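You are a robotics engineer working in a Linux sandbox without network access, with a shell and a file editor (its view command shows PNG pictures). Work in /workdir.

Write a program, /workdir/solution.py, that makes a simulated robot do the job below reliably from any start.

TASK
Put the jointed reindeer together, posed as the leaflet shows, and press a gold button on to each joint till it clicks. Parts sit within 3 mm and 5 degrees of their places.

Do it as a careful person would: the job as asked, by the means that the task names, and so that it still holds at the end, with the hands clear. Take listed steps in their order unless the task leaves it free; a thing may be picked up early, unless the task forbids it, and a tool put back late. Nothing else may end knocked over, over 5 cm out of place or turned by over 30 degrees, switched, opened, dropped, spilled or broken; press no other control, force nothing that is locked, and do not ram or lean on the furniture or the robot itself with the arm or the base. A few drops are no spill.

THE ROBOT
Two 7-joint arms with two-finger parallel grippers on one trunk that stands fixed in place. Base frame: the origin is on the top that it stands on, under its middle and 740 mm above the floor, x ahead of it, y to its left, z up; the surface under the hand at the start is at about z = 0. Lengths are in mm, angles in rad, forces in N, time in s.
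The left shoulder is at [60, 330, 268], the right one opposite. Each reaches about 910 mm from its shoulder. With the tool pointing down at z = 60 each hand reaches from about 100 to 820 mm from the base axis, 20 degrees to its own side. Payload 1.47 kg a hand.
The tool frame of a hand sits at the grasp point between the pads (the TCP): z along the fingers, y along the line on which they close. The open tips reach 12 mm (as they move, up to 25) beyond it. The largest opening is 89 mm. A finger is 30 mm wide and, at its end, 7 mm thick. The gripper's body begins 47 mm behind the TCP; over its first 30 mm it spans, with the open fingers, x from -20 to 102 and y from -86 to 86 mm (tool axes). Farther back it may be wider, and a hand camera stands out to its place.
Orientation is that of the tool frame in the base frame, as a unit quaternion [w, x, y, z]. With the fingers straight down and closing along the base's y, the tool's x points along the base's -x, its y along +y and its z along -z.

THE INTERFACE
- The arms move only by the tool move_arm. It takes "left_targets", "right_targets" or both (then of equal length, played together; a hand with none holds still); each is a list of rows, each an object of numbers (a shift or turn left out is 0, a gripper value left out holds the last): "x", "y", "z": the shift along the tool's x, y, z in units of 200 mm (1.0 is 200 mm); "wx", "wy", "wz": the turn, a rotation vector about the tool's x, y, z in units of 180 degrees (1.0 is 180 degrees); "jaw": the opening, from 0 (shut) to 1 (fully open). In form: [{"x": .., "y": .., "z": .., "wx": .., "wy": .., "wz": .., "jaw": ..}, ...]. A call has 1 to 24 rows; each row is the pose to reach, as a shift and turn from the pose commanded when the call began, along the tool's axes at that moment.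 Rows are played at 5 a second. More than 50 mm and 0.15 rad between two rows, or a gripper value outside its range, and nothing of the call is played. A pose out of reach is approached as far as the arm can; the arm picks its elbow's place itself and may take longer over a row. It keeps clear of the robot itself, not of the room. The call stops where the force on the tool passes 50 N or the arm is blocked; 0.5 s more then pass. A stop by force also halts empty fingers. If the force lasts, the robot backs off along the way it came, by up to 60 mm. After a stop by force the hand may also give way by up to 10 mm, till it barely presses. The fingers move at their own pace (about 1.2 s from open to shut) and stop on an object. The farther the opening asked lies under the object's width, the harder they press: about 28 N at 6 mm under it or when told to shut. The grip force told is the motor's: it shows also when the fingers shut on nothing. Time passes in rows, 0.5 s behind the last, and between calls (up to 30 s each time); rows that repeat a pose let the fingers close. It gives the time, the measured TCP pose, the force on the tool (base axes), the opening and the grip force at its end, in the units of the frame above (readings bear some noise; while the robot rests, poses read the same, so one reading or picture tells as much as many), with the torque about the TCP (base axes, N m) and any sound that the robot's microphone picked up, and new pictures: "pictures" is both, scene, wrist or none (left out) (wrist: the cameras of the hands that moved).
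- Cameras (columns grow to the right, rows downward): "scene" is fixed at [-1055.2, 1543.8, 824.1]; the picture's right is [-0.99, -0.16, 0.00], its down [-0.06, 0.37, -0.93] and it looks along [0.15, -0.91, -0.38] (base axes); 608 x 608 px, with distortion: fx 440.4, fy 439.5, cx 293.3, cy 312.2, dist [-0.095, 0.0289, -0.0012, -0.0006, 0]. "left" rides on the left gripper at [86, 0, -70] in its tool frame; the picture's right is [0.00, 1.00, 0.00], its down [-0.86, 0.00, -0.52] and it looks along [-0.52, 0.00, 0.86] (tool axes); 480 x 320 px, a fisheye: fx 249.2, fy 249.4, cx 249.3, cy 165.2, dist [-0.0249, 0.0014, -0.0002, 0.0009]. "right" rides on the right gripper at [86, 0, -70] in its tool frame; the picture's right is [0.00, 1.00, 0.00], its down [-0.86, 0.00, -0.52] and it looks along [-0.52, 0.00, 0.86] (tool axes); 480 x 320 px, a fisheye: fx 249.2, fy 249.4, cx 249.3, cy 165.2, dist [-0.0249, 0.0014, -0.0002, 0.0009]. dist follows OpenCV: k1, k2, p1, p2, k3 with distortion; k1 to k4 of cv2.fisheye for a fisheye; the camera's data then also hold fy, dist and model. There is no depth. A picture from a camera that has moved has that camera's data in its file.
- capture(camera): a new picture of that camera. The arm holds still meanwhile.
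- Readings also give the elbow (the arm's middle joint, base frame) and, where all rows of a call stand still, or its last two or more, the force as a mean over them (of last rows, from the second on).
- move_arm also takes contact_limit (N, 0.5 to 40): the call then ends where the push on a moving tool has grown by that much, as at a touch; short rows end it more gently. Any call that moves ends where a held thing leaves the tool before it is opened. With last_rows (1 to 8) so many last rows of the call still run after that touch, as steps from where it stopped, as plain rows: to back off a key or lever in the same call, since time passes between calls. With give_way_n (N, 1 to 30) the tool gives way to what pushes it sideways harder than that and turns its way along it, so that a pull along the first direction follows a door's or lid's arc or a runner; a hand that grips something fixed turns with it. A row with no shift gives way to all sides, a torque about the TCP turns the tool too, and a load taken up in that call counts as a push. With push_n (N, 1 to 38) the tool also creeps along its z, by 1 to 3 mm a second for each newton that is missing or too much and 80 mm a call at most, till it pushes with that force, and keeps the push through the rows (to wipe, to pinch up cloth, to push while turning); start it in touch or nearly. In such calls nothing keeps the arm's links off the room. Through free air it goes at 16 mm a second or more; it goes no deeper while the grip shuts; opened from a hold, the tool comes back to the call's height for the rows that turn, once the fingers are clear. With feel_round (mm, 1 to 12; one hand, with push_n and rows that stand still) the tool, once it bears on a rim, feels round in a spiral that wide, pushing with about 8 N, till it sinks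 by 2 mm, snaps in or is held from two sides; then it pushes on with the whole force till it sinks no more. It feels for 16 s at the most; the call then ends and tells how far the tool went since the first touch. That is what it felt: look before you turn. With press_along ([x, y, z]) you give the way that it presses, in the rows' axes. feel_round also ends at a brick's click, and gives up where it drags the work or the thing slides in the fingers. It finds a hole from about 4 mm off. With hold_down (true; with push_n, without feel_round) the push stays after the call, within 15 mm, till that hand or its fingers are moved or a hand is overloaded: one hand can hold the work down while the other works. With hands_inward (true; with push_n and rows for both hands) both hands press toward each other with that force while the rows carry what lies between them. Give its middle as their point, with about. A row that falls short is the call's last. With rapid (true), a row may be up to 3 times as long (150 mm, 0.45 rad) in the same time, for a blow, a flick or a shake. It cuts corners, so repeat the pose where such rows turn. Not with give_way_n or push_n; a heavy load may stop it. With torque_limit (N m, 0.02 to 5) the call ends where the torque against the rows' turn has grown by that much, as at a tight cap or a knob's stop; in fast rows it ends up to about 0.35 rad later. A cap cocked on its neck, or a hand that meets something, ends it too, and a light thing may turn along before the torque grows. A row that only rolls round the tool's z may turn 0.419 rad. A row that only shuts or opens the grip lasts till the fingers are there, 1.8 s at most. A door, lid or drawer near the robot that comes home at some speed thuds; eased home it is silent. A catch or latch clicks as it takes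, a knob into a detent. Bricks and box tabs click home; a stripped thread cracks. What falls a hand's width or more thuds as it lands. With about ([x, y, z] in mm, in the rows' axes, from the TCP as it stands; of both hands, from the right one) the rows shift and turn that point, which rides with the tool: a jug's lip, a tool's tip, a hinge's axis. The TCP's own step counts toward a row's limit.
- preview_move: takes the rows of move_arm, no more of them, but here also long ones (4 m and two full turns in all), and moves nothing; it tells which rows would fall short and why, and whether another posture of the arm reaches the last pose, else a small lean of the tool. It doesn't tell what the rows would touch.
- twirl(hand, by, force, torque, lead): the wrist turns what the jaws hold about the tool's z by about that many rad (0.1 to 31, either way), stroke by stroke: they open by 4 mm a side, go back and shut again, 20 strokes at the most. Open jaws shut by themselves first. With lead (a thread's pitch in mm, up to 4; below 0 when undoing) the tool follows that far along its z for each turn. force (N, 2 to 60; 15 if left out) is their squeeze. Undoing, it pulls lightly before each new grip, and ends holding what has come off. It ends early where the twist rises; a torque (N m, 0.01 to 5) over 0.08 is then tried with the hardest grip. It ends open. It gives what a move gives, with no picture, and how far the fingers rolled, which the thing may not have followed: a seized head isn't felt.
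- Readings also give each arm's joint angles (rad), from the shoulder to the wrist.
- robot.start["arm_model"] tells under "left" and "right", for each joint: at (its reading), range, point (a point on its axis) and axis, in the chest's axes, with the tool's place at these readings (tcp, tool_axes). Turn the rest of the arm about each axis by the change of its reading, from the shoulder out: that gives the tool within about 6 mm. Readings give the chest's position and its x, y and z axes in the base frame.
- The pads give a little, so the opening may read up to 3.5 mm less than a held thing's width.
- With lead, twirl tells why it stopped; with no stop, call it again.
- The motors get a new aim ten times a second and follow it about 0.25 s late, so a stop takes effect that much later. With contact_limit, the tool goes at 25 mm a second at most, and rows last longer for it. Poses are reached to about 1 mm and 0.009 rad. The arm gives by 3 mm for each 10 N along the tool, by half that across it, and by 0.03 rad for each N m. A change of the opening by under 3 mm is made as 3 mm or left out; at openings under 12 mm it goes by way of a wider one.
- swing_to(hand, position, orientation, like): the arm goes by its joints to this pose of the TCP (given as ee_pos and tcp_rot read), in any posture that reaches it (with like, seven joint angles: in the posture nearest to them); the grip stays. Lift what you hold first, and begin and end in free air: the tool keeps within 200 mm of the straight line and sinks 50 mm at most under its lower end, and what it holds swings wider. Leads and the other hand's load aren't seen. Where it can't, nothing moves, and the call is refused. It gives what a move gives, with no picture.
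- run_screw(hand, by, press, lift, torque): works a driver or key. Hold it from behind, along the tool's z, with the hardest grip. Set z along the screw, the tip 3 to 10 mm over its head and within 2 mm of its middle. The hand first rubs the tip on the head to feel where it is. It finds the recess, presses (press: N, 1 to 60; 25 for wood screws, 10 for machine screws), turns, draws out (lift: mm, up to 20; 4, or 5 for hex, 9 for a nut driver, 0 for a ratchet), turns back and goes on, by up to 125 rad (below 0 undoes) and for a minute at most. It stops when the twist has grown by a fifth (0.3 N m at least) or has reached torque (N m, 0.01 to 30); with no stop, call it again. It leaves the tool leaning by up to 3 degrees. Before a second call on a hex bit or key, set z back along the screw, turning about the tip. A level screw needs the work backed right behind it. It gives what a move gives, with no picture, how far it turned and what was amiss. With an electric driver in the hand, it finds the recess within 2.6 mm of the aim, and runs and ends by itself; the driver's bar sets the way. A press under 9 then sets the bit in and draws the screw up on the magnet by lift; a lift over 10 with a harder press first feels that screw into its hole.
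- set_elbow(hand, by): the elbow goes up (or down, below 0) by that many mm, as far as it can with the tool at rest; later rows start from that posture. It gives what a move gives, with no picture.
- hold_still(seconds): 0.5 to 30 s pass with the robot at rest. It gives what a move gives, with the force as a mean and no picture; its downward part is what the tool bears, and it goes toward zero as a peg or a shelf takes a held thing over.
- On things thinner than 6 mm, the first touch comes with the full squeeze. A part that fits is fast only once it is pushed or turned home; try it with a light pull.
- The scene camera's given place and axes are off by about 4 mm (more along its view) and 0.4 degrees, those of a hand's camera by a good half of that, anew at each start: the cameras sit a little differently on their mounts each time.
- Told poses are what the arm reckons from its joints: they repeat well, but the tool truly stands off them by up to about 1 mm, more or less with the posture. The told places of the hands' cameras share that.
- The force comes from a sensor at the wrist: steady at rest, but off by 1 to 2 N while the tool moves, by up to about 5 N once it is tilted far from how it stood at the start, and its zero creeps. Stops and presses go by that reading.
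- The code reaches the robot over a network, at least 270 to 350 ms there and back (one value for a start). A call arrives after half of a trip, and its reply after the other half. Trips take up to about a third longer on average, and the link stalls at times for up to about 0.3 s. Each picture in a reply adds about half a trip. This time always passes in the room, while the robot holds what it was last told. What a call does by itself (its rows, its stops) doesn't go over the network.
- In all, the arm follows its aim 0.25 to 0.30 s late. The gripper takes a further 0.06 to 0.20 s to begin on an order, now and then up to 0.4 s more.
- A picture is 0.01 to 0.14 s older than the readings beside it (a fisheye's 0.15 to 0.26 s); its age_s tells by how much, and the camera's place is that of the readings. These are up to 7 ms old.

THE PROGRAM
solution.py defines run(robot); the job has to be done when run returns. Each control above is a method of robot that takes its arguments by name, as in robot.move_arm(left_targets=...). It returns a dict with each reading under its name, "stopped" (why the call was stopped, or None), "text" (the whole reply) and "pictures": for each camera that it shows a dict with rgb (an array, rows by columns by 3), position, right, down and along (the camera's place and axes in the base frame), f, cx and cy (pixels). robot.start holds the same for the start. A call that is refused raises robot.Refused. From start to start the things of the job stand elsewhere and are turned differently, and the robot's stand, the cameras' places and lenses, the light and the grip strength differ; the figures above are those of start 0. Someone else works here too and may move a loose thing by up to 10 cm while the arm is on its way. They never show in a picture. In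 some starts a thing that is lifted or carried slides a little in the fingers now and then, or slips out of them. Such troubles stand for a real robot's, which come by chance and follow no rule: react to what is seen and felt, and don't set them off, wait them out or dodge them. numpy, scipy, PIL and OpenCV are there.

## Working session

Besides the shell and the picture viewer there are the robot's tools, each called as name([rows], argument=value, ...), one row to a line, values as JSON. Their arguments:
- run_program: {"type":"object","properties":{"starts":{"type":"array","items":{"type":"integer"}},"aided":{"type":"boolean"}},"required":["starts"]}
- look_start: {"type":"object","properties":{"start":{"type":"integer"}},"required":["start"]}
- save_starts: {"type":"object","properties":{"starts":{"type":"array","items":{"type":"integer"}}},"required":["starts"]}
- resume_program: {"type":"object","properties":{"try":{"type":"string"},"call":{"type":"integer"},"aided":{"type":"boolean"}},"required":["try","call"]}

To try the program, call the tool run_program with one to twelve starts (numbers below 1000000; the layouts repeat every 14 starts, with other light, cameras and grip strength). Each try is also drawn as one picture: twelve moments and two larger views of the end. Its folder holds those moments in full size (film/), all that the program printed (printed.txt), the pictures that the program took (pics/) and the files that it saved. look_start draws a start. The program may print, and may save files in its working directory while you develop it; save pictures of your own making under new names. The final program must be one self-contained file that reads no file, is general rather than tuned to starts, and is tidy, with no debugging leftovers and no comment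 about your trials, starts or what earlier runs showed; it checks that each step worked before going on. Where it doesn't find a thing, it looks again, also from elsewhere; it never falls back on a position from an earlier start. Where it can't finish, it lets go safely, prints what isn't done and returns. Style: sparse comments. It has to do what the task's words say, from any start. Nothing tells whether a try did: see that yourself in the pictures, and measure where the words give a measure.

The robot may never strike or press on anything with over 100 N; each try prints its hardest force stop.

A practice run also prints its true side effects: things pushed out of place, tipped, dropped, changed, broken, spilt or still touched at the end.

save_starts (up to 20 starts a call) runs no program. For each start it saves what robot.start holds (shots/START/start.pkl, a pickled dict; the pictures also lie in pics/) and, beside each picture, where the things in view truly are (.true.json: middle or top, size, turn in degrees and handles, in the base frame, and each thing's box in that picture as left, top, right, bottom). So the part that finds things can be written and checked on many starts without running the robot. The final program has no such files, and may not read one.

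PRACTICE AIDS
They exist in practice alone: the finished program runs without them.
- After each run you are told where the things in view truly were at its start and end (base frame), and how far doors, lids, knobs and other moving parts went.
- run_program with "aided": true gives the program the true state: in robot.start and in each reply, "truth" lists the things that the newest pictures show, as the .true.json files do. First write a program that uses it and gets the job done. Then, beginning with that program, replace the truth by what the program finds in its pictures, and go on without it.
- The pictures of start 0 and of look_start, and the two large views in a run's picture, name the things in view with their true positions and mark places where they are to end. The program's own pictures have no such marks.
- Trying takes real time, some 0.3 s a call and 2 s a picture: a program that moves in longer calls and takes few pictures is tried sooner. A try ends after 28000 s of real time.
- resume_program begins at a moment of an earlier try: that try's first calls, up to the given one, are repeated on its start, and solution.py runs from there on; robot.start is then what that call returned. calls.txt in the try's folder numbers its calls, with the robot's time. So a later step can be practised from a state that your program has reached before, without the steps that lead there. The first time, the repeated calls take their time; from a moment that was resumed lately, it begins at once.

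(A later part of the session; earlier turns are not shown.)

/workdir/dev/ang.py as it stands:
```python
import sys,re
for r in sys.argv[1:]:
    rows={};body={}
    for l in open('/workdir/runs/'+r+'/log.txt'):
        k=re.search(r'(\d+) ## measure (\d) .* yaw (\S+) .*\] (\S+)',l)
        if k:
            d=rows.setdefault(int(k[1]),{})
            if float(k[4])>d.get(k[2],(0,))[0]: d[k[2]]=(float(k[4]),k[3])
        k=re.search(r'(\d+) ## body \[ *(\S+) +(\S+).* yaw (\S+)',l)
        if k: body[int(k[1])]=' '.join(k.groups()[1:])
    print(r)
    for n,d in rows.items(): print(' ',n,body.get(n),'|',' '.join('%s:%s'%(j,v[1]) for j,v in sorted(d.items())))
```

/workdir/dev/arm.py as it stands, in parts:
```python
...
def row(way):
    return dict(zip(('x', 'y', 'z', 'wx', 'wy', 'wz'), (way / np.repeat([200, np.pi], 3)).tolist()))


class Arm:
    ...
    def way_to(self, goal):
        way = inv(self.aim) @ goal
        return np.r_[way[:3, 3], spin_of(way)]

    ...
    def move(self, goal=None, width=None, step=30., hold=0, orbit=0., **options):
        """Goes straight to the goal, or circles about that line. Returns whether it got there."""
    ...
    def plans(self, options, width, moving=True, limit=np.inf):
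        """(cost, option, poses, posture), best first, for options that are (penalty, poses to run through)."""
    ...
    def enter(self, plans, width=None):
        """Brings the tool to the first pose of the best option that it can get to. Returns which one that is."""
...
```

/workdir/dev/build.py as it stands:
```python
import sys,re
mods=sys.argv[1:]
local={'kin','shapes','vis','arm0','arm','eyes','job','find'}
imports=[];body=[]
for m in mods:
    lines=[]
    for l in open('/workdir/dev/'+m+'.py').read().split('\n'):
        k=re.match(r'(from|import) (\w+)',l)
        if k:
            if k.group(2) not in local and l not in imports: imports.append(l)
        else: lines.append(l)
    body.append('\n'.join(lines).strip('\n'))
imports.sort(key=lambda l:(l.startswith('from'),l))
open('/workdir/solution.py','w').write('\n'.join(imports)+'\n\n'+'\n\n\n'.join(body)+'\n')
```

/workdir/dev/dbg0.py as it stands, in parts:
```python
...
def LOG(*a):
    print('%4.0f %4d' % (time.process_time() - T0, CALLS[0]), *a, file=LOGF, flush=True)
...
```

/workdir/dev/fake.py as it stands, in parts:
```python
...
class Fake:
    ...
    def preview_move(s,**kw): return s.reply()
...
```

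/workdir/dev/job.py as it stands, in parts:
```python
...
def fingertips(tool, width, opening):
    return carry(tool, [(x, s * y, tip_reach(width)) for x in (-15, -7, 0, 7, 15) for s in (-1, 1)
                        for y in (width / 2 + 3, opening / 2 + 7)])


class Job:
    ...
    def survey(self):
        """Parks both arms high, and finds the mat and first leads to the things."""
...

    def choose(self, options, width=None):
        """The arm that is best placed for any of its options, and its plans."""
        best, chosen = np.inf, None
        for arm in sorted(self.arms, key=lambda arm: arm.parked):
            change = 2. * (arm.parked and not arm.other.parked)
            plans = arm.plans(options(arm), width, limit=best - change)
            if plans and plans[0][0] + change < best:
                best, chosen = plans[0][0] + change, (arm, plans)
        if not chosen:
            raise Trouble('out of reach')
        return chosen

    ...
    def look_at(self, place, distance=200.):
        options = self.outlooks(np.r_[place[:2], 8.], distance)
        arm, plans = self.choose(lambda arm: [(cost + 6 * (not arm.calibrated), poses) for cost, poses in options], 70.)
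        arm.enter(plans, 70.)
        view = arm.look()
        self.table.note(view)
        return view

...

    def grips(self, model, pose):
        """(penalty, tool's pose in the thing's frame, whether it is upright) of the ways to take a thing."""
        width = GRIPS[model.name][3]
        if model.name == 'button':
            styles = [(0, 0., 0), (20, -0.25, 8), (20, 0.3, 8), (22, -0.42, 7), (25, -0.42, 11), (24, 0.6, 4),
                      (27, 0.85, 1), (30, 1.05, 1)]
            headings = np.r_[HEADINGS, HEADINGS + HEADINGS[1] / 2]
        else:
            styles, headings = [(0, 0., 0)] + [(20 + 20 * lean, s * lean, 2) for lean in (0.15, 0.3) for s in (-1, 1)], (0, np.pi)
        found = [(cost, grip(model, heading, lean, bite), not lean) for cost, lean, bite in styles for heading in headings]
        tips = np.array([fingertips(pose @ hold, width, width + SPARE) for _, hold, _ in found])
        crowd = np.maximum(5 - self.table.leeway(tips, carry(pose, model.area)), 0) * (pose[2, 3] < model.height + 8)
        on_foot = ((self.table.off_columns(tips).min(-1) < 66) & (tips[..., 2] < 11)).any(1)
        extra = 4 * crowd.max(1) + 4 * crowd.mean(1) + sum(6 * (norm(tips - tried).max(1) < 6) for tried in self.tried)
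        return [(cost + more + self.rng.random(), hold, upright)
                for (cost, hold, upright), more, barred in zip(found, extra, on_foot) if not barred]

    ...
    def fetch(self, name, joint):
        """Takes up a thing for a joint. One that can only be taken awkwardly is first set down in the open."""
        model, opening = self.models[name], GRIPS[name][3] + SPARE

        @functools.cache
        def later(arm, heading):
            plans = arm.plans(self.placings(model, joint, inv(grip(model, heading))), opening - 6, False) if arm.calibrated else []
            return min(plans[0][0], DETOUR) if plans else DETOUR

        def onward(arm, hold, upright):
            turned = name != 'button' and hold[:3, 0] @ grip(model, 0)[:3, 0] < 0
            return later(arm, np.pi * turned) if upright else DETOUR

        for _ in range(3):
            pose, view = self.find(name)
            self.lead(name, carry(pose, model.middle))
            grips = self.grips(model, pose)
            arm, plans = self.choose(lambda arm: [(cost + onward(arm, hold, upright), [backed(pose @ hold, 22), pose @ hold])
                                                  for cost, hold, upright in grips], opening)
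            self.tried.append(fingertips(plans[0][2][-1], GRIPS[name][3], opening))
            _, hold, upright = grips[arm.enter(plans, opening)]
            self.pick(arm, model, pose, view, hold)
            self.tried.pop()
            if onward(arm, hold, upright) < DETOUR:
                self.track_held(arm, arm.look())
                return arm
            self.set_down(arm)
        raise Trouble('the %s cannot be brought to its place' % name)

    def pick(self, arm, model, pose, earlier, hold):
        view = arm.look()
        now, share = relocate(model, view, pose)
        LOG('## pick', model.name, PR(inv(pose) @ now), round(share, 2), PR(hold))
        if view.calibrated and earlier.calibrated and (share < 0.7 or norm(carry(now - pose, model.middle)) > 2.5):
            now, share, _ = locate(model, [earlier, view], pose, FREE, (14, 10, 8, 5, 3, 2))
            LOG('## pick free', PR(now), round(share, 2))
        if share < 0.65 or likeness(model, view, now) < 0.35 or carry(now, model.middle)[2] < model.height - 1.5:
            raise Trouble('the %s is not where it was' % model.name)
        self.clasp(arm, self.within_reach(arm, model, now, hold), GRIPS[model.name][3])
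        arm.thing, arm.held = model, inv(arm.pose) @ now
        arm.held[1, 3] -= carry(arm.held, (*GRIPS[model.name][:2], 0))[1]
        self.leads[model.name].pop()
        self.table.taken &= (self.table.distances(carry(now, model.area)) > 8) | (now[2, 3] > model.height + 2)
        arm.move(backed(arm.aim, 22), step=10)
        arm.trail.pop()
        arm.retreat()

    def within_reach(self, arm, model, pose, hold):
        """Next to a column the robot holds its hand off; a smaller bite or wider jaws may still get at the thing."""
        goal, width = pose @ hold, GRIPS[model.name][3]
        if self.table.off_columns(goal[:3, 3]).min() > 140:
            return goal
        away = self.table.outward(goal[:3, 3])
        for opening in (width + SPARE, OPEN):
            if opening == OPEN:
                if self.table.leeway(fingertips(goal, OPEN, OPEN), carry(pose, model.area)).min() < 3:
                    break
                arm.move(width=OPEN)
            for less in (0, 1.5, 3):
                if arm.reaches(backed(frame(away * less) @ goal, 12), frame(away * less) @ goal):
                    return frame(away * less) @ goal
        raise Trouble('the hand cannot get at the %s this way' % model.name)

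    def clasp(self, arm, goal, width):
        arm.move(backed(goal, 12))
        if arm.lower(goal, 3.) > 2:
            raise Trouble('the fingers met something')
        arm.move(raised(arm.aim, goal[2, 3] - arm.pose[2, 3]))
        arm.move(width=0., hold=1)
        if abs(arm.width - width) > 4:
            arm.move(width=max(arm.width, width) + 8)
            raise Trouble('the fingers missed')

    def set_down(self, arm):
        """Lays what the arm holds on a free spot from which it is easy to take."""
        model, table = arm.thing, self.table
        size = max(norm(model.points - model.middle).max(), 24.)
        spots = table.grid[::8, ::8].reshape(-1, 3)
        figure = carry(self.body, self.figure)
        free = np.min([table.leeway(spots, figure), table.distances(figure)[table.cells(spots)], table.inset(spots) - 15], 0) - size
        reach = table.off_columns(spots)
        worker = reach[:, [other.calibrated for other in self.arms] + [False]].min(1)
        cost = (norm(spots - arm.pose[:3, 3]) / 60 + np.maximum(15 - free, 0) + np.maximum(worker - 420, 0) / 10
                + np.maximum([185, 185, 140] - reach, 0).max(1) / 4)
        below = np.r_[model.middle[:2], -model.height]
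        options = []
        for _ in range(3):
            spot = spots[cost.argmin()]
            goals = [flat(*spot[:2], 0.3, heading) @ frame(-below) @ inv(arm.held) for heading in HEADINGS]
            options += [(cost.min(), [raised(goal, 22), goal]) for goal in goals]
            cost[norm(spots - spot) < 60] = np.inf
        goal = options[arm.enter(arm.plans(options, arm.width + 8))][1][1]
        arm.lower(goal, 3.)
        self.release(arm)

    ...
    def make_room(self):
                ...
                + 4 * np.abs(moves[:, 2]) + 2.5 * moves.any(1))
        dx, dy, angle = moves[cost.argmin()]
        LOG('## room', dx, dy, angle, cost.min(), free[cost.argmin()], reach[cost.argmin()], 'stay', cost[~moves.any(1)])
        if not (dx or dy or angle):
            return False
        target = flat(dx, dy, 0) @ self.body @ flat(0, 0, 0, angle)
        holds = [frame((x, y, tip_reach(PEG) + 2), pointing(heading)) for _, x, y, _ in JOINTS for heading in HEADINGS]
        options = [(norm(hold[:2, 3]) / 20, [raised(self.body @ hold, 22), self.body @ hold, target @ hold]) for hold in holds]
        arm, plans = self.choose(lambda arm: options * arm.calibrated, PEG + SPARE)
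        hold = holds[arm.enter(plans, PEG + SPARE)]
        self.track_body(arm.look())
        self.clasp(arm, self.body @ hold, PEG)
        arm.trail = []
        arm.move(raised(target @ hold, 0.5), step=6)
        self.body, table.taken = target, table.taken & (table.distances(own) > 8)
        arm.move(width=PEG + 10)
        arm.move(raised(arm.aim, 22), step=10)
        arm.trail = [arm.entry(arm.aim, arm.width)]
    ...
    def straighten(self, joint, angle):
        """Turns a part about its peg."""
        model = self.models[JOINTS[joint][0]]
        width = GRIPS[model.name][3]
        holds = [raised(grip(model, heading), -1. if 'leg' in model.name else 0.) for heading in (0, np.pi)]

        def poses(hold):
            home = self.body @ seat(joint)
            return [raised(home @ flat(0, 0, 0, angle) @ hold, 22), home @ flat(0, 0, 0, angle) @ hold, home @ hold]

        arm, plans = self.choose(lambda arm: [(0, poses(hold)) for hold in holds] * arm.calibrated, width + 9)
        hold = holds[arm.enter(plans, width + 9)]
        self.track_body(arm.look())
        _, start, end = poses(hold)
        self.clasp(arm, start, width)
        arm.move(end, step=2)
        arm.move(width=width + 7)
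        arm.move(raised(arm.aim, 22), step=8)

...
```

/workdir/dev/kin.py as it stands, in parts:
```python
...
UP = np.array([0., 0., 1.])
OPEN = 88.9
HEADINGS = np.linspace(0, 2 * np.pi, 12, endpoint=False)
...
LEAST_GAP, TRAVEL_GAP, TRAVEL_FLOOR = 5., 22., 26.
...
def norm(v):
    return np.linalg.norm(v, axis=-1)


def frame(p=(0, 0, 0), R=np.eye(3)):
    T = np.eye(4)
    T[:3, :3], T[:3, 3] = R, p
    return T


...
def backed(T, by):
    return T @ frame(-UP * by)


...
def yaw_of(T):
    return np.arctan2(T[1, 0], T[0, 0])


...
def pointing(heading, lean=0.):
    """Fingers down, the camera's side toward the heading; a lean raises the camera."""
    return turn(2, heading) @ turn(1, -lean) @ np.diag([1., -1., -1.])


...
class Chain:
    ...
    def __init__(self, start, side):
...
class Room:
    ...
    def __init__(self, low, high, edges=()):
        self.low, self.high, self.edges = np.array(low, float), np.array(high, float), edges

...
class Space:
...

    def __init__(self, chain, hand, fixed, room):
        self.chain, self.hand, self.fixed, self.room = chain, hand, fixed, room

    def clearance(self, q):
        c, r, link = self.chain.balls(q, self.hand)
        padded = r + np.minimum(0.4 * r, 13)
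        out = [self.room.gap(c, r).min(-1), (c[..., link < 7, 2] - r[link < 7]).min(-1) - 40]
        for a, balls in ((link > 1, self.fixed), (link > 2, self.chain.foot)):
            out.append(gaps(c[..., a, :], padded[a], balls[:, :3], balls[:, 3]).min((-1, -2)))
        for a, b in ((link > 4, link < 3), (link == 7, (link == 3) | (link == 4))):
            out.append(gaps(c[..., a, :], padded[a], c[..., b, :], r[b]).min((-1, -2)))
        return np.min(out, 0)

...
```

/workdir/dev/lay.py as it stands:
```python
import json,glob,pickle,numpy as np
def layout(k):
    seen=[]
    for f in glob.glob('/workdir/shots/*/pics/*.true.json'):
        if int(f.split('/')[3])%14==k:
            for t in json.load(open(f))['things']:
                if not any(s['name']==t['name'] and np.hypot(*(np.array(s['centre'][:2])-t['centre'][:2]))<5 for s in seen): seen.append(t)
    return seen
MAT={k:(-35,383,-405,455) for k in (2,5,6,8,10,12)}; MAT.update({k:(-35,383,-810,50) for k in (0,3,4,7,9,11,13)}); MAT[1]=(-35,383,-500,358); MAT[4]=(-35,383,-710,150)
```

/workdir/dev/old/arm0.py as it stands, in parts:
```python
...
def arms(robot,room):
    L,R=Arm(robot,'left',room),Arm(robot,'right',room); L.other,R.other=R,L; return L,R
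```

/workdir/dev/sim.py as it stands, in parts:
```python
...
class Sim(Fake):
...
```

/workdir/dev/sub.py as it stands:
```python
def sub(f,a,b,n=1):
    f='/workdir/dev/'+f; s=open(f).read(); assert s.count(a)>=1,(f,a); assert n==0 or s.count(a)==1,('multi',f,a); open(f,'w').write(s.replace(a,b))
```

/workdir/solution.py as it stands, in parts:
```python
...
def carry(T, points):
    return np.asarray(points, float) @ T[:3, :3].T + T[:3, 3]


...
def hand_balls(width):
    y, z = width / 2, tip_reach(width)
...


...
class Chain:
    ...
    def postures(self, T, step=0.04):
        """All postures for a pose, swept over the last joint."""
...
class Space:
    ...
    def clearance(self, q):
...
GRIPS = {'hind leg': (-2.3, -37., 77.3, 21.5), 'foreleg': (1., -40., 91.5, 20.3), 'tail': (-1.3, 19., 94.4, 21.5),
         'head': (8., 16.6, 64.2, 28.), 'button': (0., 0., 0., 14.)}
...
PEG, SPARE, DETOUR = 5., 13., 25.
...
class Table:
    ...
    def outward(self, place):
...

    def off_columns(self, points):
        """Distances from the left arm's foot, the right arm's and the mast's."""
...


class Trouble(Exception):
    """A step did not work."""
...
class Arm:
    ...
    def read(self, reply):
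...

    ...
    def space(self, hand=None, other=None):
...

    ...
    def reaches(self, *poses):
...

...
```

resume_program(try="016_start6", call=358, aided=true)

```text
start 6: the program ran to its end; ended at 1486 s after 443 calls; force stops 0; side effects: none; picture: runs/019_start6/film.png
truly, at the start (base frame, mm): reindeer body middle [208.0, 11.0, 7.0], turned -98.0 degrees; reindeer hind leg middle [192.0, 385.0, 14.0], turned -85.0 degrees; reindeer hind leg middle [201.0, 272.0, 14.0], turned -85.0 degrees; reindeer foreleg middle [196.0, 328.0, 14.0], turned -85.0 degrees; reindeer foreleg middle [205.0, 214.0, 14.0], turned -85.0 degrees; reindeer tail middle [253.0, -197.0, 14.0], turned -115.0 degrees; reindeer head middle [227.0, -290.0, 14.0], turned -115.0 degrees; snap button middle [20.0, -75.0, 5.0], turned -105.0 degrees; snap button middle [71.0, 189.0, 5.0], turned -54.0 degrees; snap button middle [95.0, -182.0, 5.0], turned -53.0 degrees; snap button middle [25.0, 257.0, 5.0], turned -110.0 degrees; snap button middle [90.0, -257.0, 5.0], turned -89.0 degrees; snap button middle [25.0, 215.0, 5.0], turned -80.0 degrees; leaflet middle [511.0, -23.0, 131.0], turned -94.0 degrees; ribbed rest middle [198.0, 300.0, 6.0], turned 5.0 degrees; ribbed rest middle [241.0, -253.0, 6.0], turned -25.0 degrees
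truly, at the end (base frame, mm): reindeer body middle [209.0, 12.0, 7.0], turned -98.0 degrees; reindeer hind leg middle [153.0, 41.0, 6.0], turned -97.0 degrees; reindeer hind leg middle [166.0, 90.0, 6.0], turned -119.0 degrees; reindeer foreleg middle [145.0, -57.0, 5.0], turned -73.0 degrees; reindeer foreleg middle [146.0, -5.0, 5.0], turned -97.0 degrees; reindeer tail middle [249.0, 86.0, 6.0], turned -49.0 degrees; reindeer head middle [250.0, -88.0, 6.0], turned -108.0 degrees; snap button middle [20.0, -75.0, 5.0], turned -105.0 degrees; snap button middle [219.0, -52.0, 13.0], turned 125.0 degrees; snap button middle [235.0, 73.0, 14.0], turned 97.0 degrees; snap button middle [25.0, 257.0, 5.0], turned -110.0 degrees; snap button middle [200.0, 70.0, 13.0], turned -89.0 degrees; snap button middle [192.0, 35.0, 13.0], turned -110.0 degrees; ribbed rest middle [241.0, -253.0, 6.0], turned -25.0 degrees; ribbed rest middle [198.0, 300.0, 6.0], turned 5.0 degrees; leaflet middle [511.0, -23.0, 131.0], turned -94.0 degrees
Trying again: the arm fell short
Trying again: the arm fell short
Trying again: the arm fell short
Trying again: the arm fell short
Trying again: the arm fell short
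Trying again: the arm fell short
Trying again: the arm fell short
Trying again: the arm fell short
Trying again: the arm fell short
Trying again: the arm fell short
Trying again: the hand cannot get at the button this way
Not done: button on the foreleg, button on the foreleg
```

```bash
cd /workdir/runs; grep -E "short|preview|## (found button|pick|thread|push)" 019_start6/log.txt | cut -c6-330 | sed 's/out of reach, approached as far as the arm can//; s/f \[[^]]*\]//' | grep -v TROUBLE
```

```text
  56 ## found button 0.77 [  90.45 -257.17    8.3 ] yaw -0.0 tilt [-0. -0.]
  61 ## pick button [ 0.17 -0.6   0.  ] yaw -0.0 tilt [-0. -0.] 0.92 [ 2.55  9.52 20.24] yaw -105.0 tilt [43.  0.]
  62 preview [  93.17 -248.25   28.54] right hand would fall short: row 1, 2 (row 1: the arm would meet the robot's body; short by 5.0 mm and 0.0 rad; no clear posture reaches the last pose from here)
  63 preview [  93.74 -246.86   28.54] every row is in reach
  78 ## found button 0.95 [ 143.45 -160.17    8.3 ] yaw 0.0 tilt [ 0. -0.]
  85 ## pick button [-1.31  0.72  0.  ] yaw -0.0 tilt [-0.  0.] 0.9 [ 0.    0.   19.16] yaw -90.0 tilt [0. 0.]
  99 ## thread 0 0 2.0 [ 0.67 -0.48]
 100 ## push [-0.33  0.87  0.6 ] [-1.   2.1  6.4] True
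 114 ## found button 0.75 [ 25.28 215.19   8.3 ] yaw 0.0 tilt [0. 0.]
 122 left move [ 25.3 215.2  49.5] err [-5.2 -1.9  0.8]  w 26.9 clr 4 time: 830.2 / left hand : row 3 (row 3: the arm would meet the robot's body; short by 6.0 mm and 0.0 rad)
 145 ## found button 0.75 [ 25.54 214.85   8.3 ] yaw 0.0 tilt [0. 0.]
 152 left move [ 25.5 214.8  49.5] err [-3.9 -1.6  0.5]  w 26.4 clr 4 time: 895.1 / left hand : row 3 (row 3: the arm would meet the robot's body; short by 5.0 mm and 0.0 rad)
 170 ## found button 0.73 [ 25.73 214.78   8.3 ] yaw -0.0 tilt [-0.  0.]
 176 left move [ 25.7 214.8  49.5] err [-8.4  0.2  0.7]  w 26.9 clr 9 time: 944.2 / left hand : row 5 (row 5: the arm would meet the robot's body; short by 9.0 mm and 0.0 rad)
 197 ## found button 0.79 [ 24.76 215.72   8.3 ] yaw -0.0 tilt [-0.  0.]
 205 ## pick button [-0.01 -1.86 -0.  ] yaw 0.0 tilt [ 0. -0.] 0.91 [ 0.    0.   19.16] yaw -60.0 tilt [0. 0.]
 206 preview [ 24.75 213.86  27.46] every row is in reach
 223 ## thread 0 0 1.4 [-0.18 -0.07]
 224 ## push [-0.15  0.16  0.1 ] [-1.2  2.3  7.3] True
 238 ## found button 0.8 [ 25.63 257.89   8.3 ] yaw 0.0 tilt [0. 0.]
 242 left move [ 12.4 235.   43.1] err [-9.8 -0.4  2.2]  w 27.2 clr 15 time: 1068.2 / left hand : row 4 (row 4: the arm would meet the robot's body; short by 10.0 mm and 0.0 rad)
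 260 ## found button 0.78 [ 25.56 257.79   8.3 ] yaw -0.0 tilt [0. 0.]
 267 left move [ 19.3 247.   49.8] err [-18.2  -7.7   3.4]  w 26.9 clr 31 time: 1124.1 / left hand : row 3 (row 3: the arm would meet the robot's body; short by 20.0 mm and 0.0 rad)
 292 ## found button 0.73 [ 23.69 257.05   8.3 ] yaw 0.0 tilt [-0.  0.]
 297 left move [ 12.1 245.4  49.8] err [-10.3 -10.2   3.3]  w 26.9 clr 34 time: 1183.8 / left hand : row 3 (row 3: the arm would meet the robot's body; short by 15.0 mm and 0.0 rad)
 317 ## found button 0.78 [ 25.74 257.5    8.3 ] yaw 0.0 tilt [0. 0.]
 321 left move [  7.1 238.8  43.1] err [-11.7  -5.1   3.5]  w 27.2 clr 36 time: 1239.0 / left hand : row 3 (row 3: the arm would meet the robot's body; short by 13.0 mm and 0.0 rad)
 342 ## found button 0.8 [ 25.64 257.46   8.3 ] yaw -0.0 tilt [-0. -0.]
 350 left move [ 21.4 241.6  49.8] err [-21.6  -0.2   2.7]  w 26.4 clr 25 time: 1300.5 / left hand : row 4 (row 4: the arm would meet the robot's body; short by 22.0 mm and 0.0 rad)
 373 ## found button 0.82 [ 25.75 257.74   8.3 ] yaw 0.0 tilt [-0. -0.]
 377 left move [  2.9 244.6  43.1] err [-17.5  -7.1   5.2]  w 27.2 clr 33 time: 1354.7 / left hand : row 3 (row 3: the arm would meet the robot's body; short by 20.0 mm and 0.0 rad)
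 397 ## found button 0.73 [ 25.92 257.51   8.3 ] yaw -0.0 tilt [-0.  0.]
 402 left move [ 12.7 234.7  43.1] err [-8.8 -0.4  1.3]  w 27.2 clr 15 time: 1408.8 / left hand : row 4 (row 4: the arm would meet the robot's body; short by 10.0 mm and 0.0 rad)
 422 ## found button 0.81 [ 25.37 257.23   8.3 ] yaw 0.0 tilt [-0. -0.]
 428 ## pick button [-0.41  0.55  0.  ] yaw -0.0 tilt [0. 0.] 0.88 [-10.74 -10.74  17.93] yaw 45.0 tilt [49.7  0. ]
 429 preview [ 14.22 247.04  26.23] left hand would fall short: row 1, 2 (row 1: the arm would meet the robot's body; short by 10.0 mm and 0.0 rad; no clear posture reaches the last pose from here)
 430 preview [ 13.5  245.72  26.23] left hand would fall short: row 1, 2 (row 1: the arm would meet the robot's body; short by 9.0 mm and 0.0 rad; no clear posture reaches the last pose from here)
 431 preview [ 12.78 244.41  26.23] left hand would fall short: row 1, 2 (row 1: the arm would meet the robot's body; short by 8.0 mm and 0.0 rad; no clear posture reaches the last pose from here; it does with the tool turned by [-0.14,
 433 preview [ 14.22 247.04  26.23] left hand would fall short: row 1, 2 (row 1: the arm would meet the robot's body; short by 4.0 mm and 0.0 rad; no clear posture reaches the last pose from here; it does with the tool turned by [0.384,
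 434 preview [ 13.5  245.72  26.23] left hand would fall short: row 2 (row 2: the arm would meet the robot's body; short by 13.0 mm and 0.0 rad; no clear posture reaches the last pose from here; it does with the tool turned by [0.384, -
 435 preview [ 12.78 244.41  26.23] left hand would fall short: row 2 (row 2: the arm would meet the robot's body; short by 12.0 mm and 0.0 rad; no clear posture reaches the last pose from here; it does with the tool turned by [0.087, 0
```

```bash
cd /workdir/dev; cat > e10.py <<'E'
from job import *
def run(robot):
    job=Job(robot); job.survey(); out=[]
    for arm,col,azs in ((job.arms[0],0,range(-180,1,20)),(job.arms[1],0,range(-140,-19,30)),(job.arms[1],2,range(-140,61,25))):
        c=np.r_[job.table.columns[col],0]
        for az in azs:
            a=np.radians(az); u=np.array([np.cos(a),np.sin(a),0])
            for lean,dh in ((0.85,0),(-0.42,np.pi)):
                R=pointing(a+np.pi+dh,lean)
                try: arm.enter(arm.plans([(0,[frame(c+u*150+UP*60,R),frame(c+u*110+UP*45,R)])],27),27)
                except Trouble as t: LOG('## no',arm.side,col,az,lean); continue
                res=[]
                for w in (27,88):
                    arm.move(width=w,hold=6)
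                    for z in (22,29,36,50):
                        t=robot.preview_move(**{arm.side+'_targets':[row(arm.way_to(frame(c+u*r+UP*z,R))) for r in (150,50)]})['text']
                        k=re.search(r'row (\d): (.*?); short by ([\d.]+)',t)
                        res.append('ok' if not k else '%d%s'%(50+float(k.group(3)),'' if k.group(1)=='2' and 'body' in k.group(2) else '?'))
                LOG('## lim',arm.side,col,az,lean,*res)
E
python3 build.py kin shapes vis arm dbg0 job e10
```

```text
(no output)
```

resume_program(try="016_start6", call=1)

```text
start 6: the program ran to its end; ended at 792 s after 552 calls; force stops 0; side effects: none; picture: runs/020_start6/film.png
truly, at the start (base frame, mm): reindeer body middle [208.0, 11.0, 7.0], turned -98.0 degrees; reindeer hind leg middle [192.0, 385.0, 14.0], turned -85.0 degrees; reindeer hind leg middle [201.0, 272.0, 14.0], turned -85.0 degrees; reindeer foreleg middle [196.0, 328.0, 14.0], turned -85.0 degrees; reindeer foreleg middle [205.0, 214.0, 14.0], turned -85.0 degrees; reindeer tail middle [253.0, -197.0, 14.0], turned -115.0 degrees; reindeer head middle [227.0, -290.0, 14.0], turned -115.0 degrees; snap button middle [20.0, -75.0, 5.0], turned -105.0 degrees; snap button middle [71.0, 189.0, 5.0], turned -54.0 degrees; snap button middle [95.0, -182.0, 5.0], turned -53.0 degrees; snap button middle [25.0, 257.0, 5.0], turned -110.0 degrees; snap button middle [90.0, -257.0, 5.0], turned -89.0 degrees; snap button middle [25.0, 215.0, 5.0], turned -80.0 degrees; leaflet middle [511.0, -23.0, 131.0], turned -94.0 degrees; ribbed rest middle [198.0, 300.0, 6.0], turned 5.0 degrees; ribbed rest middle [241.0, -253.0, 6.0], turned -25.0 degrees
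truly, at the end (base frame, mm): reindeer body middle [208.0, 11.0, 7.0], turned -98.0 degrees; reindeer hind leg middle [192.0, 385.0, 14.0], turned -85.0 degrees; reindeer hind leg middle [201.0, 272.0, 14.0], turned -85.0 degrees; reindeer foreleg middle [196.0, 328.0, 14.0], turned -85.0 degrees; reindeer foreleg middle [205.0, 214.0, 14.0], turned -85.0 degrees; reindeer tail middle [253.0, -197.0, 14.0], turned -115.0 degrees; reindeer head middle [227.0, -290.0, 14.0], turned -115.0 degrees; snap button middle [71.0, 189.0, 5.0], turned -54.0 degrees; snap button middle [95.0, -182.0, 5.0], turned -53.0 degrees; snap button middle [25.0, 257.0, 5.0], turned -110.0 degrees; snap button middle [90.0, -257.0, 5.0], turned -89.0 degrees; snap button middle [25.0, 215.0, 5.0], turned -80.0 degrees; ribbed rest middle [198.0, 300.0, 6.0], turned 5.0 degrees; ribbed rest middle [241.0, -253.0, 6.0], turned -25.0 degrees; leaflet middle [511.0, -23.0, 131.0], turned -94.0 degrees
```

```bash
cd /workdir/runs; grep -E "## (lim|no)" 020_start6/log.txt | cut -c13- | sort -s -k5,5
```

```text
 no left 0 -180 -0.42
 no left 0 -160 -0.42
 lim left 0 -140 -0.42 101 104 108 114 94 99 101 103
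 lim left 0 -120 -0.42 94 97 100 107 90 93 96 97
 lim left 0 -100 -0.42 87 89 92 97 87 87 89 90
 lim left 0 -80 -0.42 82 86 89 96 82 82 83 85
 lim left 0 -60 -0.42 87 92 94 101 82 85 89 89
 lim left 0 -40 -0.42 93 96 99 105 86 87 90 92
 lim left 0 -20 -0.42 96 99 101 108 89 89 90 92
 lim left 0 0 -0.42 94 97 101 107 90 90 90 90
 lim right 0 -140 -0.42 100 103 107 112 93 97 100 101
 no right 0 -110 -0.42
 lim right 0 -80 -0.42 82 85 89 95 82 82 83 85
 lim right 0 -50 -0.42 90 94 97 103 85 86 90 90
 no right 0 -20 -0.42
 no right 2 -140 -0.42
 lim right 2 -115 -0.42 65 69 72 76 ok ok ok ok
 no right 2 -90 -0.42
 no right 2 -65 -0.42
 lim right 2 -40 -0.42 67 69 72 76 ok ok ok ok
 lim right 2 -15 -0.42 67 69 72 76 ok ok ok ok
 lim right 2 10 -0.42 67 69 72 76 ok ok ok ok
 lim right 2 35 -0.42 67 69 72 76 ok ok ok ok
 no right 2 60 -0.42
 no left 0 -180 0.85
 no left 0 -160 0.85
 lim left 0 -140 0.85 100 108 115 119 94 101 103 103
 no left 0 -120 0.85
 no left 0 -100 0.85
 lim left 0 -80 0.85 81 89 96 104? 78 83 84? 104?
 lim left 0 -60 0.85 86 94 101 105 80 87 89 88
 lim left 0 -40 0.85 90 98 107 109 83 90 92 92
 lim left 0 -20 0.85 94 101 110 112 86 89 92 91
 lim left 0 0 0.85 94 101 110 112 89 89 89 88
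 lim right 0 -140 0.85 98 108 115 119 92 100 101 101
 no right 0 -110 0.85
 lim right 0 -80 0.85 81 89 97 100 80 83 85 84
 lim right 0 -50 0.85 91 98 106 109 83 91 92 91
 lim right 0 -20 0.85 94 103 110 112 87 91 92 92
 lim right 2 -140 0.85 69 77 81 81 ok ok ok ok
 lim right 2 -115 0.85 69 76 82 81 ok ok ok ok
 no right 2 -90 0.85
 no right 2 -65 0.85
 lim right 2 -40 0.85 69 77 82 81 ok ok ok ok
 lim right 2 -15 0.85 69 77 82 81 ok ok ok ok
 lim right 2 10 0.85 69 77 82 81 ok ok ok ok
 lim right 2 35 0.85 69 77 82 81 ok ok ok ok
 no right 2 60 0.85
```

```bash
cd /workdir/dev; python3 - <<'E'
from sub import sub
sub('kin.py','''    def __init__(self, chain, hand, fixed, room):
        self.chain, self.hand, self.fixed, self.room = chain, hand, fixed, room
''','''    def __init__(self, chain, hand, fixed, room):
        self.chain, self.hand, self.fixed, self.room = chain, hand, fixed, room
        self.guards = np.array([chain.shoulder[:2] * (1, side) + (x, 0) for side in (-1, 1) for x in (-25, 15)])

    def guard_gap(self, c, r):
        """The robot keeps its hands out of a zone round each arm's foot, which begins a little over the table."""
        section = r ** 2 - np.maximum(np.abs(c[..., 2] - 95) - 67, 0) ** 2
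        gap = norm(c[..., None, :2] - self.guards).min(-1) - 70 - np.sqrt(np.abs(section))
        return np.where(section > 0, gap, np.inf).min(-1)
''')
sub('kin.py','''        out = [self.room.gap(c, r).min(-1), (c[..., link < 7, 2] - r[link < 7]).min(-1) - 40]
''','''        out = [self.room.gap(c, r).min(-1), (c[..., link < 7, 2] - r[link < 7]).min(-1) - 40,
               self.guard_gap(c[..., link == 7, :], r[link == 7]) + LEAST_GAP]
''')
sub('job.py','''    def choose(self, options, width=None):
        """The arm that is best placed for any of its options, and its plans."""
        best, chosen = np.inf, None
        for arm in sorted(self.arms, key=lambda arm: arm.parked):
            change = 2. * (arm.parked and not arm.other.parked)
            plans = arm.plans(options(arm), width, limit=best - change)
            if plans and plans[0][0] + change < best:
                best, chosen = plans[0][0] + change, (arm, plans)
''','''    def choose(self, options, *widths):
        """The arm and the opening that are best for any of their options, with the plans."""
        best, chosen = np.inf, None
        for width, arm in itertools.product(widths, sorted(self.arms, key=lambda arm: arm.parked)):
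            change = 2. * (arm.parked and not arm.other.parked) + 12 * (width != widths[0])
            plans = arm.plans(options(arm, width), width, limit=best - change)
            if plans and plans[0][0] + change < best:
                best, chosen = plans[0][0] + change, (arm, plans, width)
''')
sub('job.py',"arm, plans = self.choose(lambda arm: [(cost + 6 * (not arm.calibrated), poses) for cost, poses in options], 70.)\n        arm.enter(plans, 70.)",
 "arm, *way = self.choose(lambda arm, _: [(cost + 6 * (not arm.calibrated), poses) for cost, poses in options], 70.)\n        arm.enter(*way)")
sub('job.py',"arm, plans = self.choose(lambda arm: options * arm.calibrated, PEG + SPARE)\n        hold = holds[arm.enter(plans, PEG + SPARE)]",
 "arm, *way = self.choose(lambda arm, _: options * arm.calibrated, PEG + SPARE)\n        hold = holds[arm.enter(*way)]")
sub('job.py',"arm, plans = self.choose(lambda arm: [(0, poses(hold)) for hold in holds] * arm.calibrated, width + 9)\n        hold = holds[arm.enter(plans, width + 9)]",
 "arm, *way = self.choose(lambda arm, _: [(0, poses(hold)) for hold in holds] * arm.calibrated, width + 9)\n        hold = holds[arm.enter(*way)]")
sub('job.py',"def grips(self, model, pose):","def grips(self, model, pose, opening):")
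sub('job.py',"(22, -0.42, 7), (25, -0.42, 11), (24, 0.6, 4),\n                      (27, 0.85, 1), (30, 1.05, 1)]","(22, -0.42, 8), (27, -0.6, 5), (24, 0.6, 5),\n                      (26, 0.85, 3), (28, 1.05, 2)]")
sub('job.py',"fingertips(pose @ hold, width, width + SPARE)","fingertips(pose @ hold, width, opening)")
sub('job.py',"for y in (width / 2 + 3, opening / 2 + 7)])","for y in np.linspace(width / 2 + 3, opening / 2 + 7, 4)])")
sub('job.py','''        model, opening = self.models[name], GRIPS[name][3] + SPARE
''','''        model, width = self.models[name], GRIPS[name][3]
''')
sub('job.py',"opening - 6, False)","width + 8, False)")
sub('job.py','''            grips = self.grips(model, pose)
            arm, plans = self.choose(lambda arm: [(cost + onward(arm, hold, upright), [backed(pose @ hold, 22), pose @ hold])
                                                  for cost, hold, upright in grips], opening)
            self.tried.append(fingertips(plans[0][2][-1], GRIPS[name][3], opening))
            _, hold, upright = grips[arm.enter(plans, opening)]
''','''            grips = {opening: self.grips(model, pose, opening) for opening in (width + SPARE, OPEN)}
            arm, plans, opening = self.choose(lambda arm, opening: [
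                (cost + onward(arm, hold, upright), [backed(pose @ hold, 22), pose @ hold])
                for cost, hold, upright in grips[opening]], *grips)
            self.tried.append(fingertips(plans[0][2][-1], width, opening))
            _, hold, upright = grips[opening][arm.enter(plans, opening)]
''')
sub('job.py',"self.within_reach(arm, model, now, hold)","self.within_reach(arm, now @ hold)")
s=open('job.py').read(); a=s.index("    def within_reach"); b=s.index("    def clasp")
open('job.py','w').write(s[:a]+'''    def within_reach(self, arm, goal):
        """Next to a column the robot holds its hand off; a slightly shallower grip may still do."""
        if self.table.off_columns(goal[:3, 3]).min() > 140:
            return goal
        for less in (0, 1.2, 2.4):
            shy = frame(self.table.outward(goal[:3, 3]) * less) @ goal
            if arm.reaches(backed(shy, 12), shy):
                return shy
        raise Trouble('the hand cannot get there this way')

'''+s[b:])
E
cat > /tmp/t2.py <<'E'
import sys; sys.path.insert(0,'/workdir/dev')
import os; os.chdir('/tmp')
from sim import *
S=runpy.run_path('/workdir/solution.py')
r=Sim(6); job=S['Job'](r); job.survey(); job.table.taken[:]=False
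m=job.models['button']
for a in job.arms: a.calibrated=True
pts=[(25,257),(25,215),(90,-257),(20,-75),(20,-73)]+[tuple((np.array([60,-330])+79*np.array([np.cos(a),np.sin(a)])).round()) for a in np.radians([0,30,90,120,140,-45,-90,-120,-140])]+[(75,0),(53,53),(-15,-74)]
for p in pts:
    pose=frame((*p,8.3)); t=time.time()
    g={o:job.grips(m,pose,o) for o in (27,OPEN)}
    try:
        arm,plans,o=job.choose(lambda arm,o:[(c+25*(not u),[backed(pose@h,22),pose@h]) for c,h,u in g[o]],*g)
        T=plans[0][2][-1]; print(p,arm.side,o,round(plans[0][0]),'lean %.2f head %d'%(np.arcsin(T[2,0]),np.degrees(yaw_of(T))),len({x[1] for x in plans}),'cpu %.1f'%(time.time()-t))
    except S['Trouble'] as e: print(p,e,'cpu %.1f'%(time.time()-t))
E
python3 build.py kin shapes vis arm dbg0 job; python3 /tmp/t2.py
```

```text
(25, 257) left 88.9 69 lean -0.60 head -105 1 cpu 1.9
(25, 215) left 27 23 lean 0.00 head -75 2 cpu 1.8
(90, -257) right 88.9 60 lean 1.05 head -105 4 cpu 1.8
(20, -75) right 27 65 lean -0.42 head -75 3 cpu 1.4
(20, -73) right 27 73 lean 1.05 head 135 1 cpu 1.2
(139.0, -330.0) right 88.9 69 lean -0.60 head 0 1 cpu 1.3
(128.0, -290.0) right 88.9 64 lean 1.05 head -150 2 cpu 1.3
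(60.0, -251.0) right 88.9 66 lean 1.05 head -105 4 cpu 1.7
(21.0, -262.0) right 88.9 68 lean -0.60 head 105 1 cpu 1.4
(-1.0, -279.0) right 88.9 67 lean 1.05 head -60 1 cpu 1.4
(116.0, -386.0) out of reach cpu 1.4
(60.0, -409.0) out of reach cpu 1.5
(21.0, -398.0) out of reach cpu 1.2
(-1.0, -381.0) out of reach cpu 1.3
(75, 0) right 27 62 lean 1.05 head 180 6 cpu 0.7
(53, 53) right 27 64 lean 0.85 head -135 7 cpu 0.9
(-15, -74) right 27 72 lean 0.85 head 59 3 cpu 1.5
```

```bash
cd /workdir/dev; cat > /tmp/t5.py <<'E'
import sys; sys.path.insert(0,'/workdir/dev')
import os; os.chdir('/tmp')
from sim import *
S=runpy.run_path('/workdir/solution.py')
r=Sim(6); job=S['Job'](r); job.survey(); job.table.taken[:]=False
m=job.models['button']
for p,hs in (((25,257),(60,75,90,105,120)),((20,-73),(90,105,120,135,150,165))):
 pose=frame((*p,8.3))
 for arm in job.arms:
  for w in (27,OPEN):
   sp=arm.space(hand_balls(w),arm.other.home)
   for lean,bite in [(-.42,8),(-.6,5),(.85,3),(1.05,2)]:
    o=[]
    for h in hs:
        T=pose@S['grip'](m,np.radians(h)+np.pi*(lean<0),lean,bite); q=arm.chain.postures(T)
        hb=hand_balls(w); g=min(sp.guard_gap(carry(backed(T,b),hb[:,:3]),hb[:,3]) for b in (0,11,22))
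        pl=arm.plans([(0,[backed(T,22),T])],w,False)
        o.append('g%3d c%3d %4s'%(min(g,99),sp.clearance(q).max() if len(q) else -99,round(pl[0][0]) if pl else '-'))
    print(p,arm.side[0],int(w),'%5.2f'%lean,' |'.join(o))
E
python3 /tmp/t5.py
```

```text
(25, 257) l 27 -0.42 g-12 c -7    - |g -8 c -3    - |g -8 c -3    - |g-12 c -7    - |g-16 c-11    -
(25, 257) l 27 -0.60 g-10 c -5    - |g -6 c -1    - |g -7 c -1    - |g-11 c -5    - |g-15 c-10    -
(25, 257) l 27  0.85 g-10 c -5    - |g -6 c-11    - |g -6 c -4    - |g-10 c -5    - |g-14 c -9    -
(25, 257) l 27  1.05 g -8 c -6    - |g -4 c-37    - |g -5 c-36    - |g -9 c-10    - |g-12 c -7    -
(25, 257) l 88 -0.42 g-10 c -5    - |g  1 c  6    - |g -8 c -3    - |g-19 c-14    - |g-29 c-24    -
(25, 257) l 88 -0.60 g -8 c -3    - |g  2 c  7   13 |g -6 c -1    - |g-18 c-13    - |g-28 c-23    -
(25, 257) l 88  0.85 g -6 c -1    - |g -5 c-11    - |g -5 c -4    - |g-13 c -8    - |g-24 c-19    -
(25, 257) l 88  1.05 g  1 c -6    - |g 11 c-37    - |g  3 c-36    - |g -8 c-10    - |g-20 c-15    -
(25, 257) r 27 -0.42 g-12 c -7    - |g -8 c -7    - |g -8 c-10    - |g-12 c-13    - |g-16 c-17    -
(25, 257) r 27 -0.60 g-10 c -5    - |g -6 c -1    - |g -6 c -1    - |g-10 c -5    - |g-14 c -9    -
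(25, 257) r 27  0.85 g-10 c -5    - |g -6 c-11    - |g -6 c -4    - |g-10 c -5    - |g-13 c -8    -
(25, 257) r 27  1.05 g -8 c -6    - |g -4 c-37    - |g -4 c-36    - |g -8 c-10    - |g-12 c -7    -
(25, 257) r 88 -0.42 g-10 c -6    - |g  1 c -7    - |g -7 c-10    - |g-19 c-14    - |g-29 c-24    -
(25, 257) r 88 -0.60 g -8 c -3    - |g  3 c  8   22 |g -5 c  0    - |g-17 c-12    - |g-27 c-22    -
(25, 257) r 88  0.85 g -5 c  0    - |g -5 c-11    - |g -5 c -4    - |g-12 c -7    - |g-23 c-18    -
(25, 257) r 88  1.05 g  1 c -6    - |g 12 c-37    - |g  4 c-36    - |g -8 c-10    - |g-20 c-15    -
(20, -73) l 27 -0.42 g 42 c-29    - |g 47 c-28    - |g 58 c-15    - |g 81 c  0    - |g 99 c -2    - |g 99 c-14    -
(20, -73) l 27 -0.60 g 33 c-57    - |g 38 c-56    - |g 50 c-32    - |g 76 c  0    - |g 99 c -1    - |g 99 c -5    -
(20, -73) l 27  0.85 g 14 c-47    - |g 19 c-41    - |g 31 c-13    - |g 57 c  2    - |g 88 c  0    - |g 99 c -1    -
(20, -73) l 27  1.05 g -8 c-58    - |g -3 c-61    - |g 13 c -9    - |g 46 c  6   15 |g 81 c  2    - |g 99 c  0    -
(20, -73) l 88 -0.42 g 42 c-29    - |g 47 c-28    - |g 58 c-15    - |g 81 c  2    - |g 93 c-12    - |g 93 c-30    -
(20, -73) l 88 -0.60 g 33 c-57    - |g 38 c-56    - |g 50 c-32    - |g 76 c  1    - |g 85 c -7    - |g 90 c-19    -
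(20, -73) l 88  0.85 g 14 c-47    - |g 19 c-41    - |g 31 c-13    - |g 57 c  9    9 |g 75 c -2    - |g 85 c-14    -
(20, -73) l 88  1.05 g -8 c-58    - |g -3 c-61    - |g 13 c -9    - |g 46 c 14    8 |g 70 c  2    - |g 81 c-10    -
(20, -73) r 27 -0.42 g 43 c  4    - |g 47 c  8   14 |g 59 c  4    - |g 82 c  0    - |g 99 c -2    - |g 99 c-14    -
(20, -73) r 27 -0.60 g 33 c  3    - |g 38 c  8    - |g 51 c  4    - |g 76 c  0    - |g 99 c -1    - |g 99 c -5    -
(20, -73) r 27  0.85 g 14 c-30    - |g 19 c-34    - |g 32 c  0    - |g 57 c  2    - |g 88 c  0    - |g 99 c -1    -
(20, -73) r 27  1.05 g -8 c-54    - |g -3 c-61    - |g 13 c -9    - |g 46 c  6   14 |g 81 c  2    - |g 99 c  0    -
(20, -73) r 88 -0.42 g 43 c 13   25 |g 47 c 24    6 |g 59 c 14    8 |g 82 c  2    - |g 93 c-12    - |g 94 c-30    -
(20, -73) r 88 -0.60 g 33 c 15    - |g 38 c 13    - |g 51 c 16   13 |g 76 c  4    - |g 85 c -7    - |g 91 c-19    -
(20, -73) r 88  0.85 g 14 c-30    - |g 19 c-34    - |g 32 c  0    - |g 57 c  9   13 |g 76 c -2    - |g 85 c-14    -
(20, -73) r 88  1.05 g -8 c-54    - |g -3 c-61    - |g 13 c -9    - |g 46 c 14   18 |g 70 c  2    - |g 82 c-10    -
```

```bash
cd /workdir/dev; python3 - <<'E'
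from sub import sub
sub('kin.py',".min(-1) - 70 - np.sqrt",".min(-1) - 67.5 - np.sqrt")
sub('job.py',"headings = np.r_[HEADINGS, HEADINGS + HEADINGS[1] / 2]","headings = (np.arange(40) + self.rng.random()) * np.pi / 20")
E
sed -i 's/^STATE = .*/STATE = (range(6), (4, 5, 0, 1))/' dbg0.py; python3 build.py kin shapes vis arm dbg0 job; sed -i 's/^STATE = .*/STATE = None/' dbg0.py; python3 /tmp/t2.py; grep -E "^ +[0-9]+ +22[5-9] " ../runs/019_start6/log.txt | cut -c1-100; tail -1 ../runs/019_start6/calls.txt
```

```text
(25, 257) left 88.9 68 lean -0.60 head -108 3 cpu 3.3
(25, 215) left 27 22 lean 0.00 head -58 4 cpu 3.3
(90, -257) right 88.9 60 lean 1.05 head -107 8 cpu 3.0
(20, -75) right 27 72 lean 1.05 head 136 3 cpu 3.7
(20, -73) left 27 75 lean 1.05 head 127 1 cpu 2.5
(139.0, -330.0) right 88.9 68 lean -0.60 head 3 1 cpu 2.5
(128.0, -290.0) right 88.9 62 lean 1.05 head -145 6 cpu 2.6
(60.0, -251.0) right 27 66 lean 0.85 head -89 3 cpu 2.4
(21.0, -262.0) right 88.9 69 lean -0.60 head 110 2 cpu 3.0
(-1.0, -279.0) right 88.9 71 lean 1.05 head -57 1 cpu 3.2
(116.0, -386.0) out of reach cpu 2.7
(60.0, -409.0) out of reach cpu 2.8
(21.0, -398.0) out of reach cpu 2.1
(-1.0, -381.0) out of reach cpu 2.1
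(75, 0) right 27 63 lean 1.05 head -178 10 cpu 1.5
(53, 53) right 27 64 lean 0.85 head -134 11 cpu 2.2
(-15, -74) right 27 71 lean 0.85 head 62 4 cpu 2.9
  80  225 left move [191.8  35.7  35.3] err [ 0.2  0.4 -0.3] f [0.1 1.1 1.5] w 13.9 clr 54 time: 103
  80  226 left move [191.8  35.7  35.3] err [ 0.2  0.2 -0.4] f [0.1 0.8 0.7] w 20.7 clr 53 time: 103
  80  227 left move [191.8  35.7  57.3] err [ 0.3  0.4 -0.5] f [0.3 0.7 0.3] w 20.7 clr 60 time: 103
  80  228 left move [191.9  35.4  62.7] err [ 0.2 -0.4 -0.4] f [0.1 0.9 0.2] w 20.7 clr 61 time: 103
  80  228 plans [(2.1, 16), (2.7, 40), (2.8, 16), (3.2, 16)]
  80  229 left swing [195. -49. 196.] [ 1.82 -0.02 -0.47  2.14 -0.22  1.25  2.49] dq 0.16 clr 105 ti
801 1485.4 s swing_to
```

resume_program(try="019_start6", call=587, aided=true)

```text
start 6: the program ran to its end; ended at 1424 s after 194 calls; force stops 0; side effects: none; picture: runs/021_start6/film.png
truly, at the start (base frame, mm): reindeer body middle [208.0, 11.0, 7.0], turned -98.0 degrees; reindeer hind leg middle [192.0, 385.0, 14.0], turned -85.0 degrees; reindeer hind leg middle [201.0, 272.0, 14.0], turned -85.0 degrees; reindeer foreleg middle [196.0, 328.0, 14.0], turned -85.0 degrees; reindeer foreleg middle [205.0, 214.0, 14.0], turned -85.0 degrees; reindeer tail middle [253.0, -197.0, 14.0], turned -115.0 degrees; reindeer head middle [227.0, -290.0, 14.0], turned -115.0 degrees; snap button middle [20.0, -75.0, 5.0], turned -105.0 degrees; snap button middle [71.0, 189.0, 5.0], turned -54.0 degrees; snap button middle [95.0, -182.0, 5.0], turned -53.0 degrees; snap button middle [25.0, 257.0, 5.0], turned -110.0 degrees; snap button middle [90.0, -257.0, 5.0], turned -89.0 degrees; snap button middle [25.0, 215.0,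 5.0], turned -80.0 degrees; leaflet middle [511.0, -23.0, 131.0], turned -94.0 degrees; ribbed rest middle [198.0, 300.0, 6.0], turned 5.0 degrees; ribbed rest middle [241.0, -253.0, 6.0], turned -25.0 degrees
truly, at the end (base frame, mm): reindeer body middle [208.0, 12.0, 7.0], turned -97.0 degrees; reindeer hind leg middle [152.0, 41.0, 6.0], turned -97.0 degrees; reindeer hind leg middle [165.0, 89.0, 6.0], turned -118.0 degrees; reindeer foreleg middle [145.0, -57.0, 6.0], turned -74.0 degrees; reindeer foreleg middle [146.0, -6.0, 6.0], turned -97.0 degrees; reindeer tail middle [248.0, 86.0, 6.0], turned -49.0 degrees; reindeer head middle [250.0, -87.0, 6.0], turned -107.0 degrees; snap button middle [186.0, -10.0, 13.0], turned -165.0 degrees; snap button middle [219.0, -52.0, 13.0], turned 126.0 degrees; snap button middle [234.0, 73.0, 14.0], turned 97.0 degrees; snap button middle [183.0, -45.0, 13.0], turned -172.0 degrees; snap button middle [199.0, 70.0, 13.0], turned -88.0 degrees; snap button middle [192.0, 35.0, 13.0], turned -110.0 degrees; ribbed rest middle [241.0, -253.0, 6.0], turned -25.0 degrees; ribbed rest middle [198.0, 300.0, 6.0], turned 5.0 degrees; leaflet middle [511.0, -23.0, 131.0], turned -94.0 degrees
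The reindeer is finished.
```

```bash
cd /workdir/runs; grep -E "short|preview|## (found button|pick|thread|push|TROUBLE)" 021_start6/log.txt | cut -c6-250 | sed 's/out of reach, approached as far as the arm can//; s/f \[[^]]*\]//' | head -50
```

```text
  56 ## found button 0.78 [ 19.65 -75.35   8.3 ] yaw 0.0 tilt [-0. -0.]
  63 ## pick button [ 0.34 -0.17 -0.  ] yaw 0.0 tilt [-0.  0.] 0.92 [ 0.95 -4.38 21.41] yaw -77.7 tilt [-23.4   0. ]
  64 preview [ 20.94 -79.9   29.71] every row is in reach
  82 ## found button 0.95 [ 127.83 -112.07    8.3 ] yaw 0.0 tilt [0. 0.]
  89 ## pick button [-0.86  0.34 -0.  ] yaw 0.0 tilt [0. 0.] 0.99 [ 0.    0.   19.16] yaw -164.4 tilt [0. 0.]
 103 ## thread 0 0 1.4 [-0.6  -0.48]
 104 ## push [-1.47  0.21  1.1 ] [-0.8  2.   6.6] False
 105 ## push [-1.17  0.31  0.2 ] [-1.4  2.9  9.8] True
 117 ## found button 0.79 [ 25.43 257.68   8.3 ] yaw 0.0 tilt [-0. -0.]
 121 ## pick button [0.12 1.11 0.  ] yaw 0.0 tilt [0. 0.] 0.86 [-1.53 -6.54 21.57] yaw -103.2 tilt [-32.4   0. ]
 122 preview [ 24.02 252.25  29.87] every row is in reach
 138 ## found button 0.74 [ 16.31 143.54   8.3 ] yaw 0.0 tilt [0. 0.]
 147 ## pick button [-1.73 -1.63  0.  ] yaw -0.0 tilt [-0. -0.] 0.94 [ 0.    0.   19.16] yaw 67.4 tilt [0. 0.]
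 176 ## thread 0 0 1.2 [ 0.36 -0.24]
 177 ## push [-0.04 -3.25 -0.1 ] [-0.8  2.   8.4] True
```

```bash
cd /workdir/dev; python3 - <<'E'
from sub import sub
sub('job.py',"+ np.maximum([185, 185, 140] - reach, 0).max(1) / 4)","+ np.maximum([200, 200, 170] - reach, 0).sum(1) / 10)")
E
python3 build.py kin shapes vis arm dbg0 job; cat > brief.sh <<'E'
#!/bin/bash
# one line per run: threading results, troubles
for r in "$@"; do d=/workdir/runs/$r; echo "$r cpu $(tail -1 $d/log.txt | cut -c1-4) refused $(grep -c REFUSED $d/log.txt) noroute $(grep -c NOROUTE $d/log.txt) thread: $(grep '## thread' $d/log.txt | awk '{printf "%s ", $7}')"; grep -E "TROUBLE|heard: [^s]" $d/log.txt | cut -c6-260; grep "## held" $d/log.txt | tr -d '[]' | awk '($5*$5+$6*$6+$7*$7>3.5 || $11*$11+$12*$12>4 || $13<0.6)' | cut -c6-100; python3 /workdir/dev/ang.py $r | tail -1; done
E
```

```text
(no output)
```

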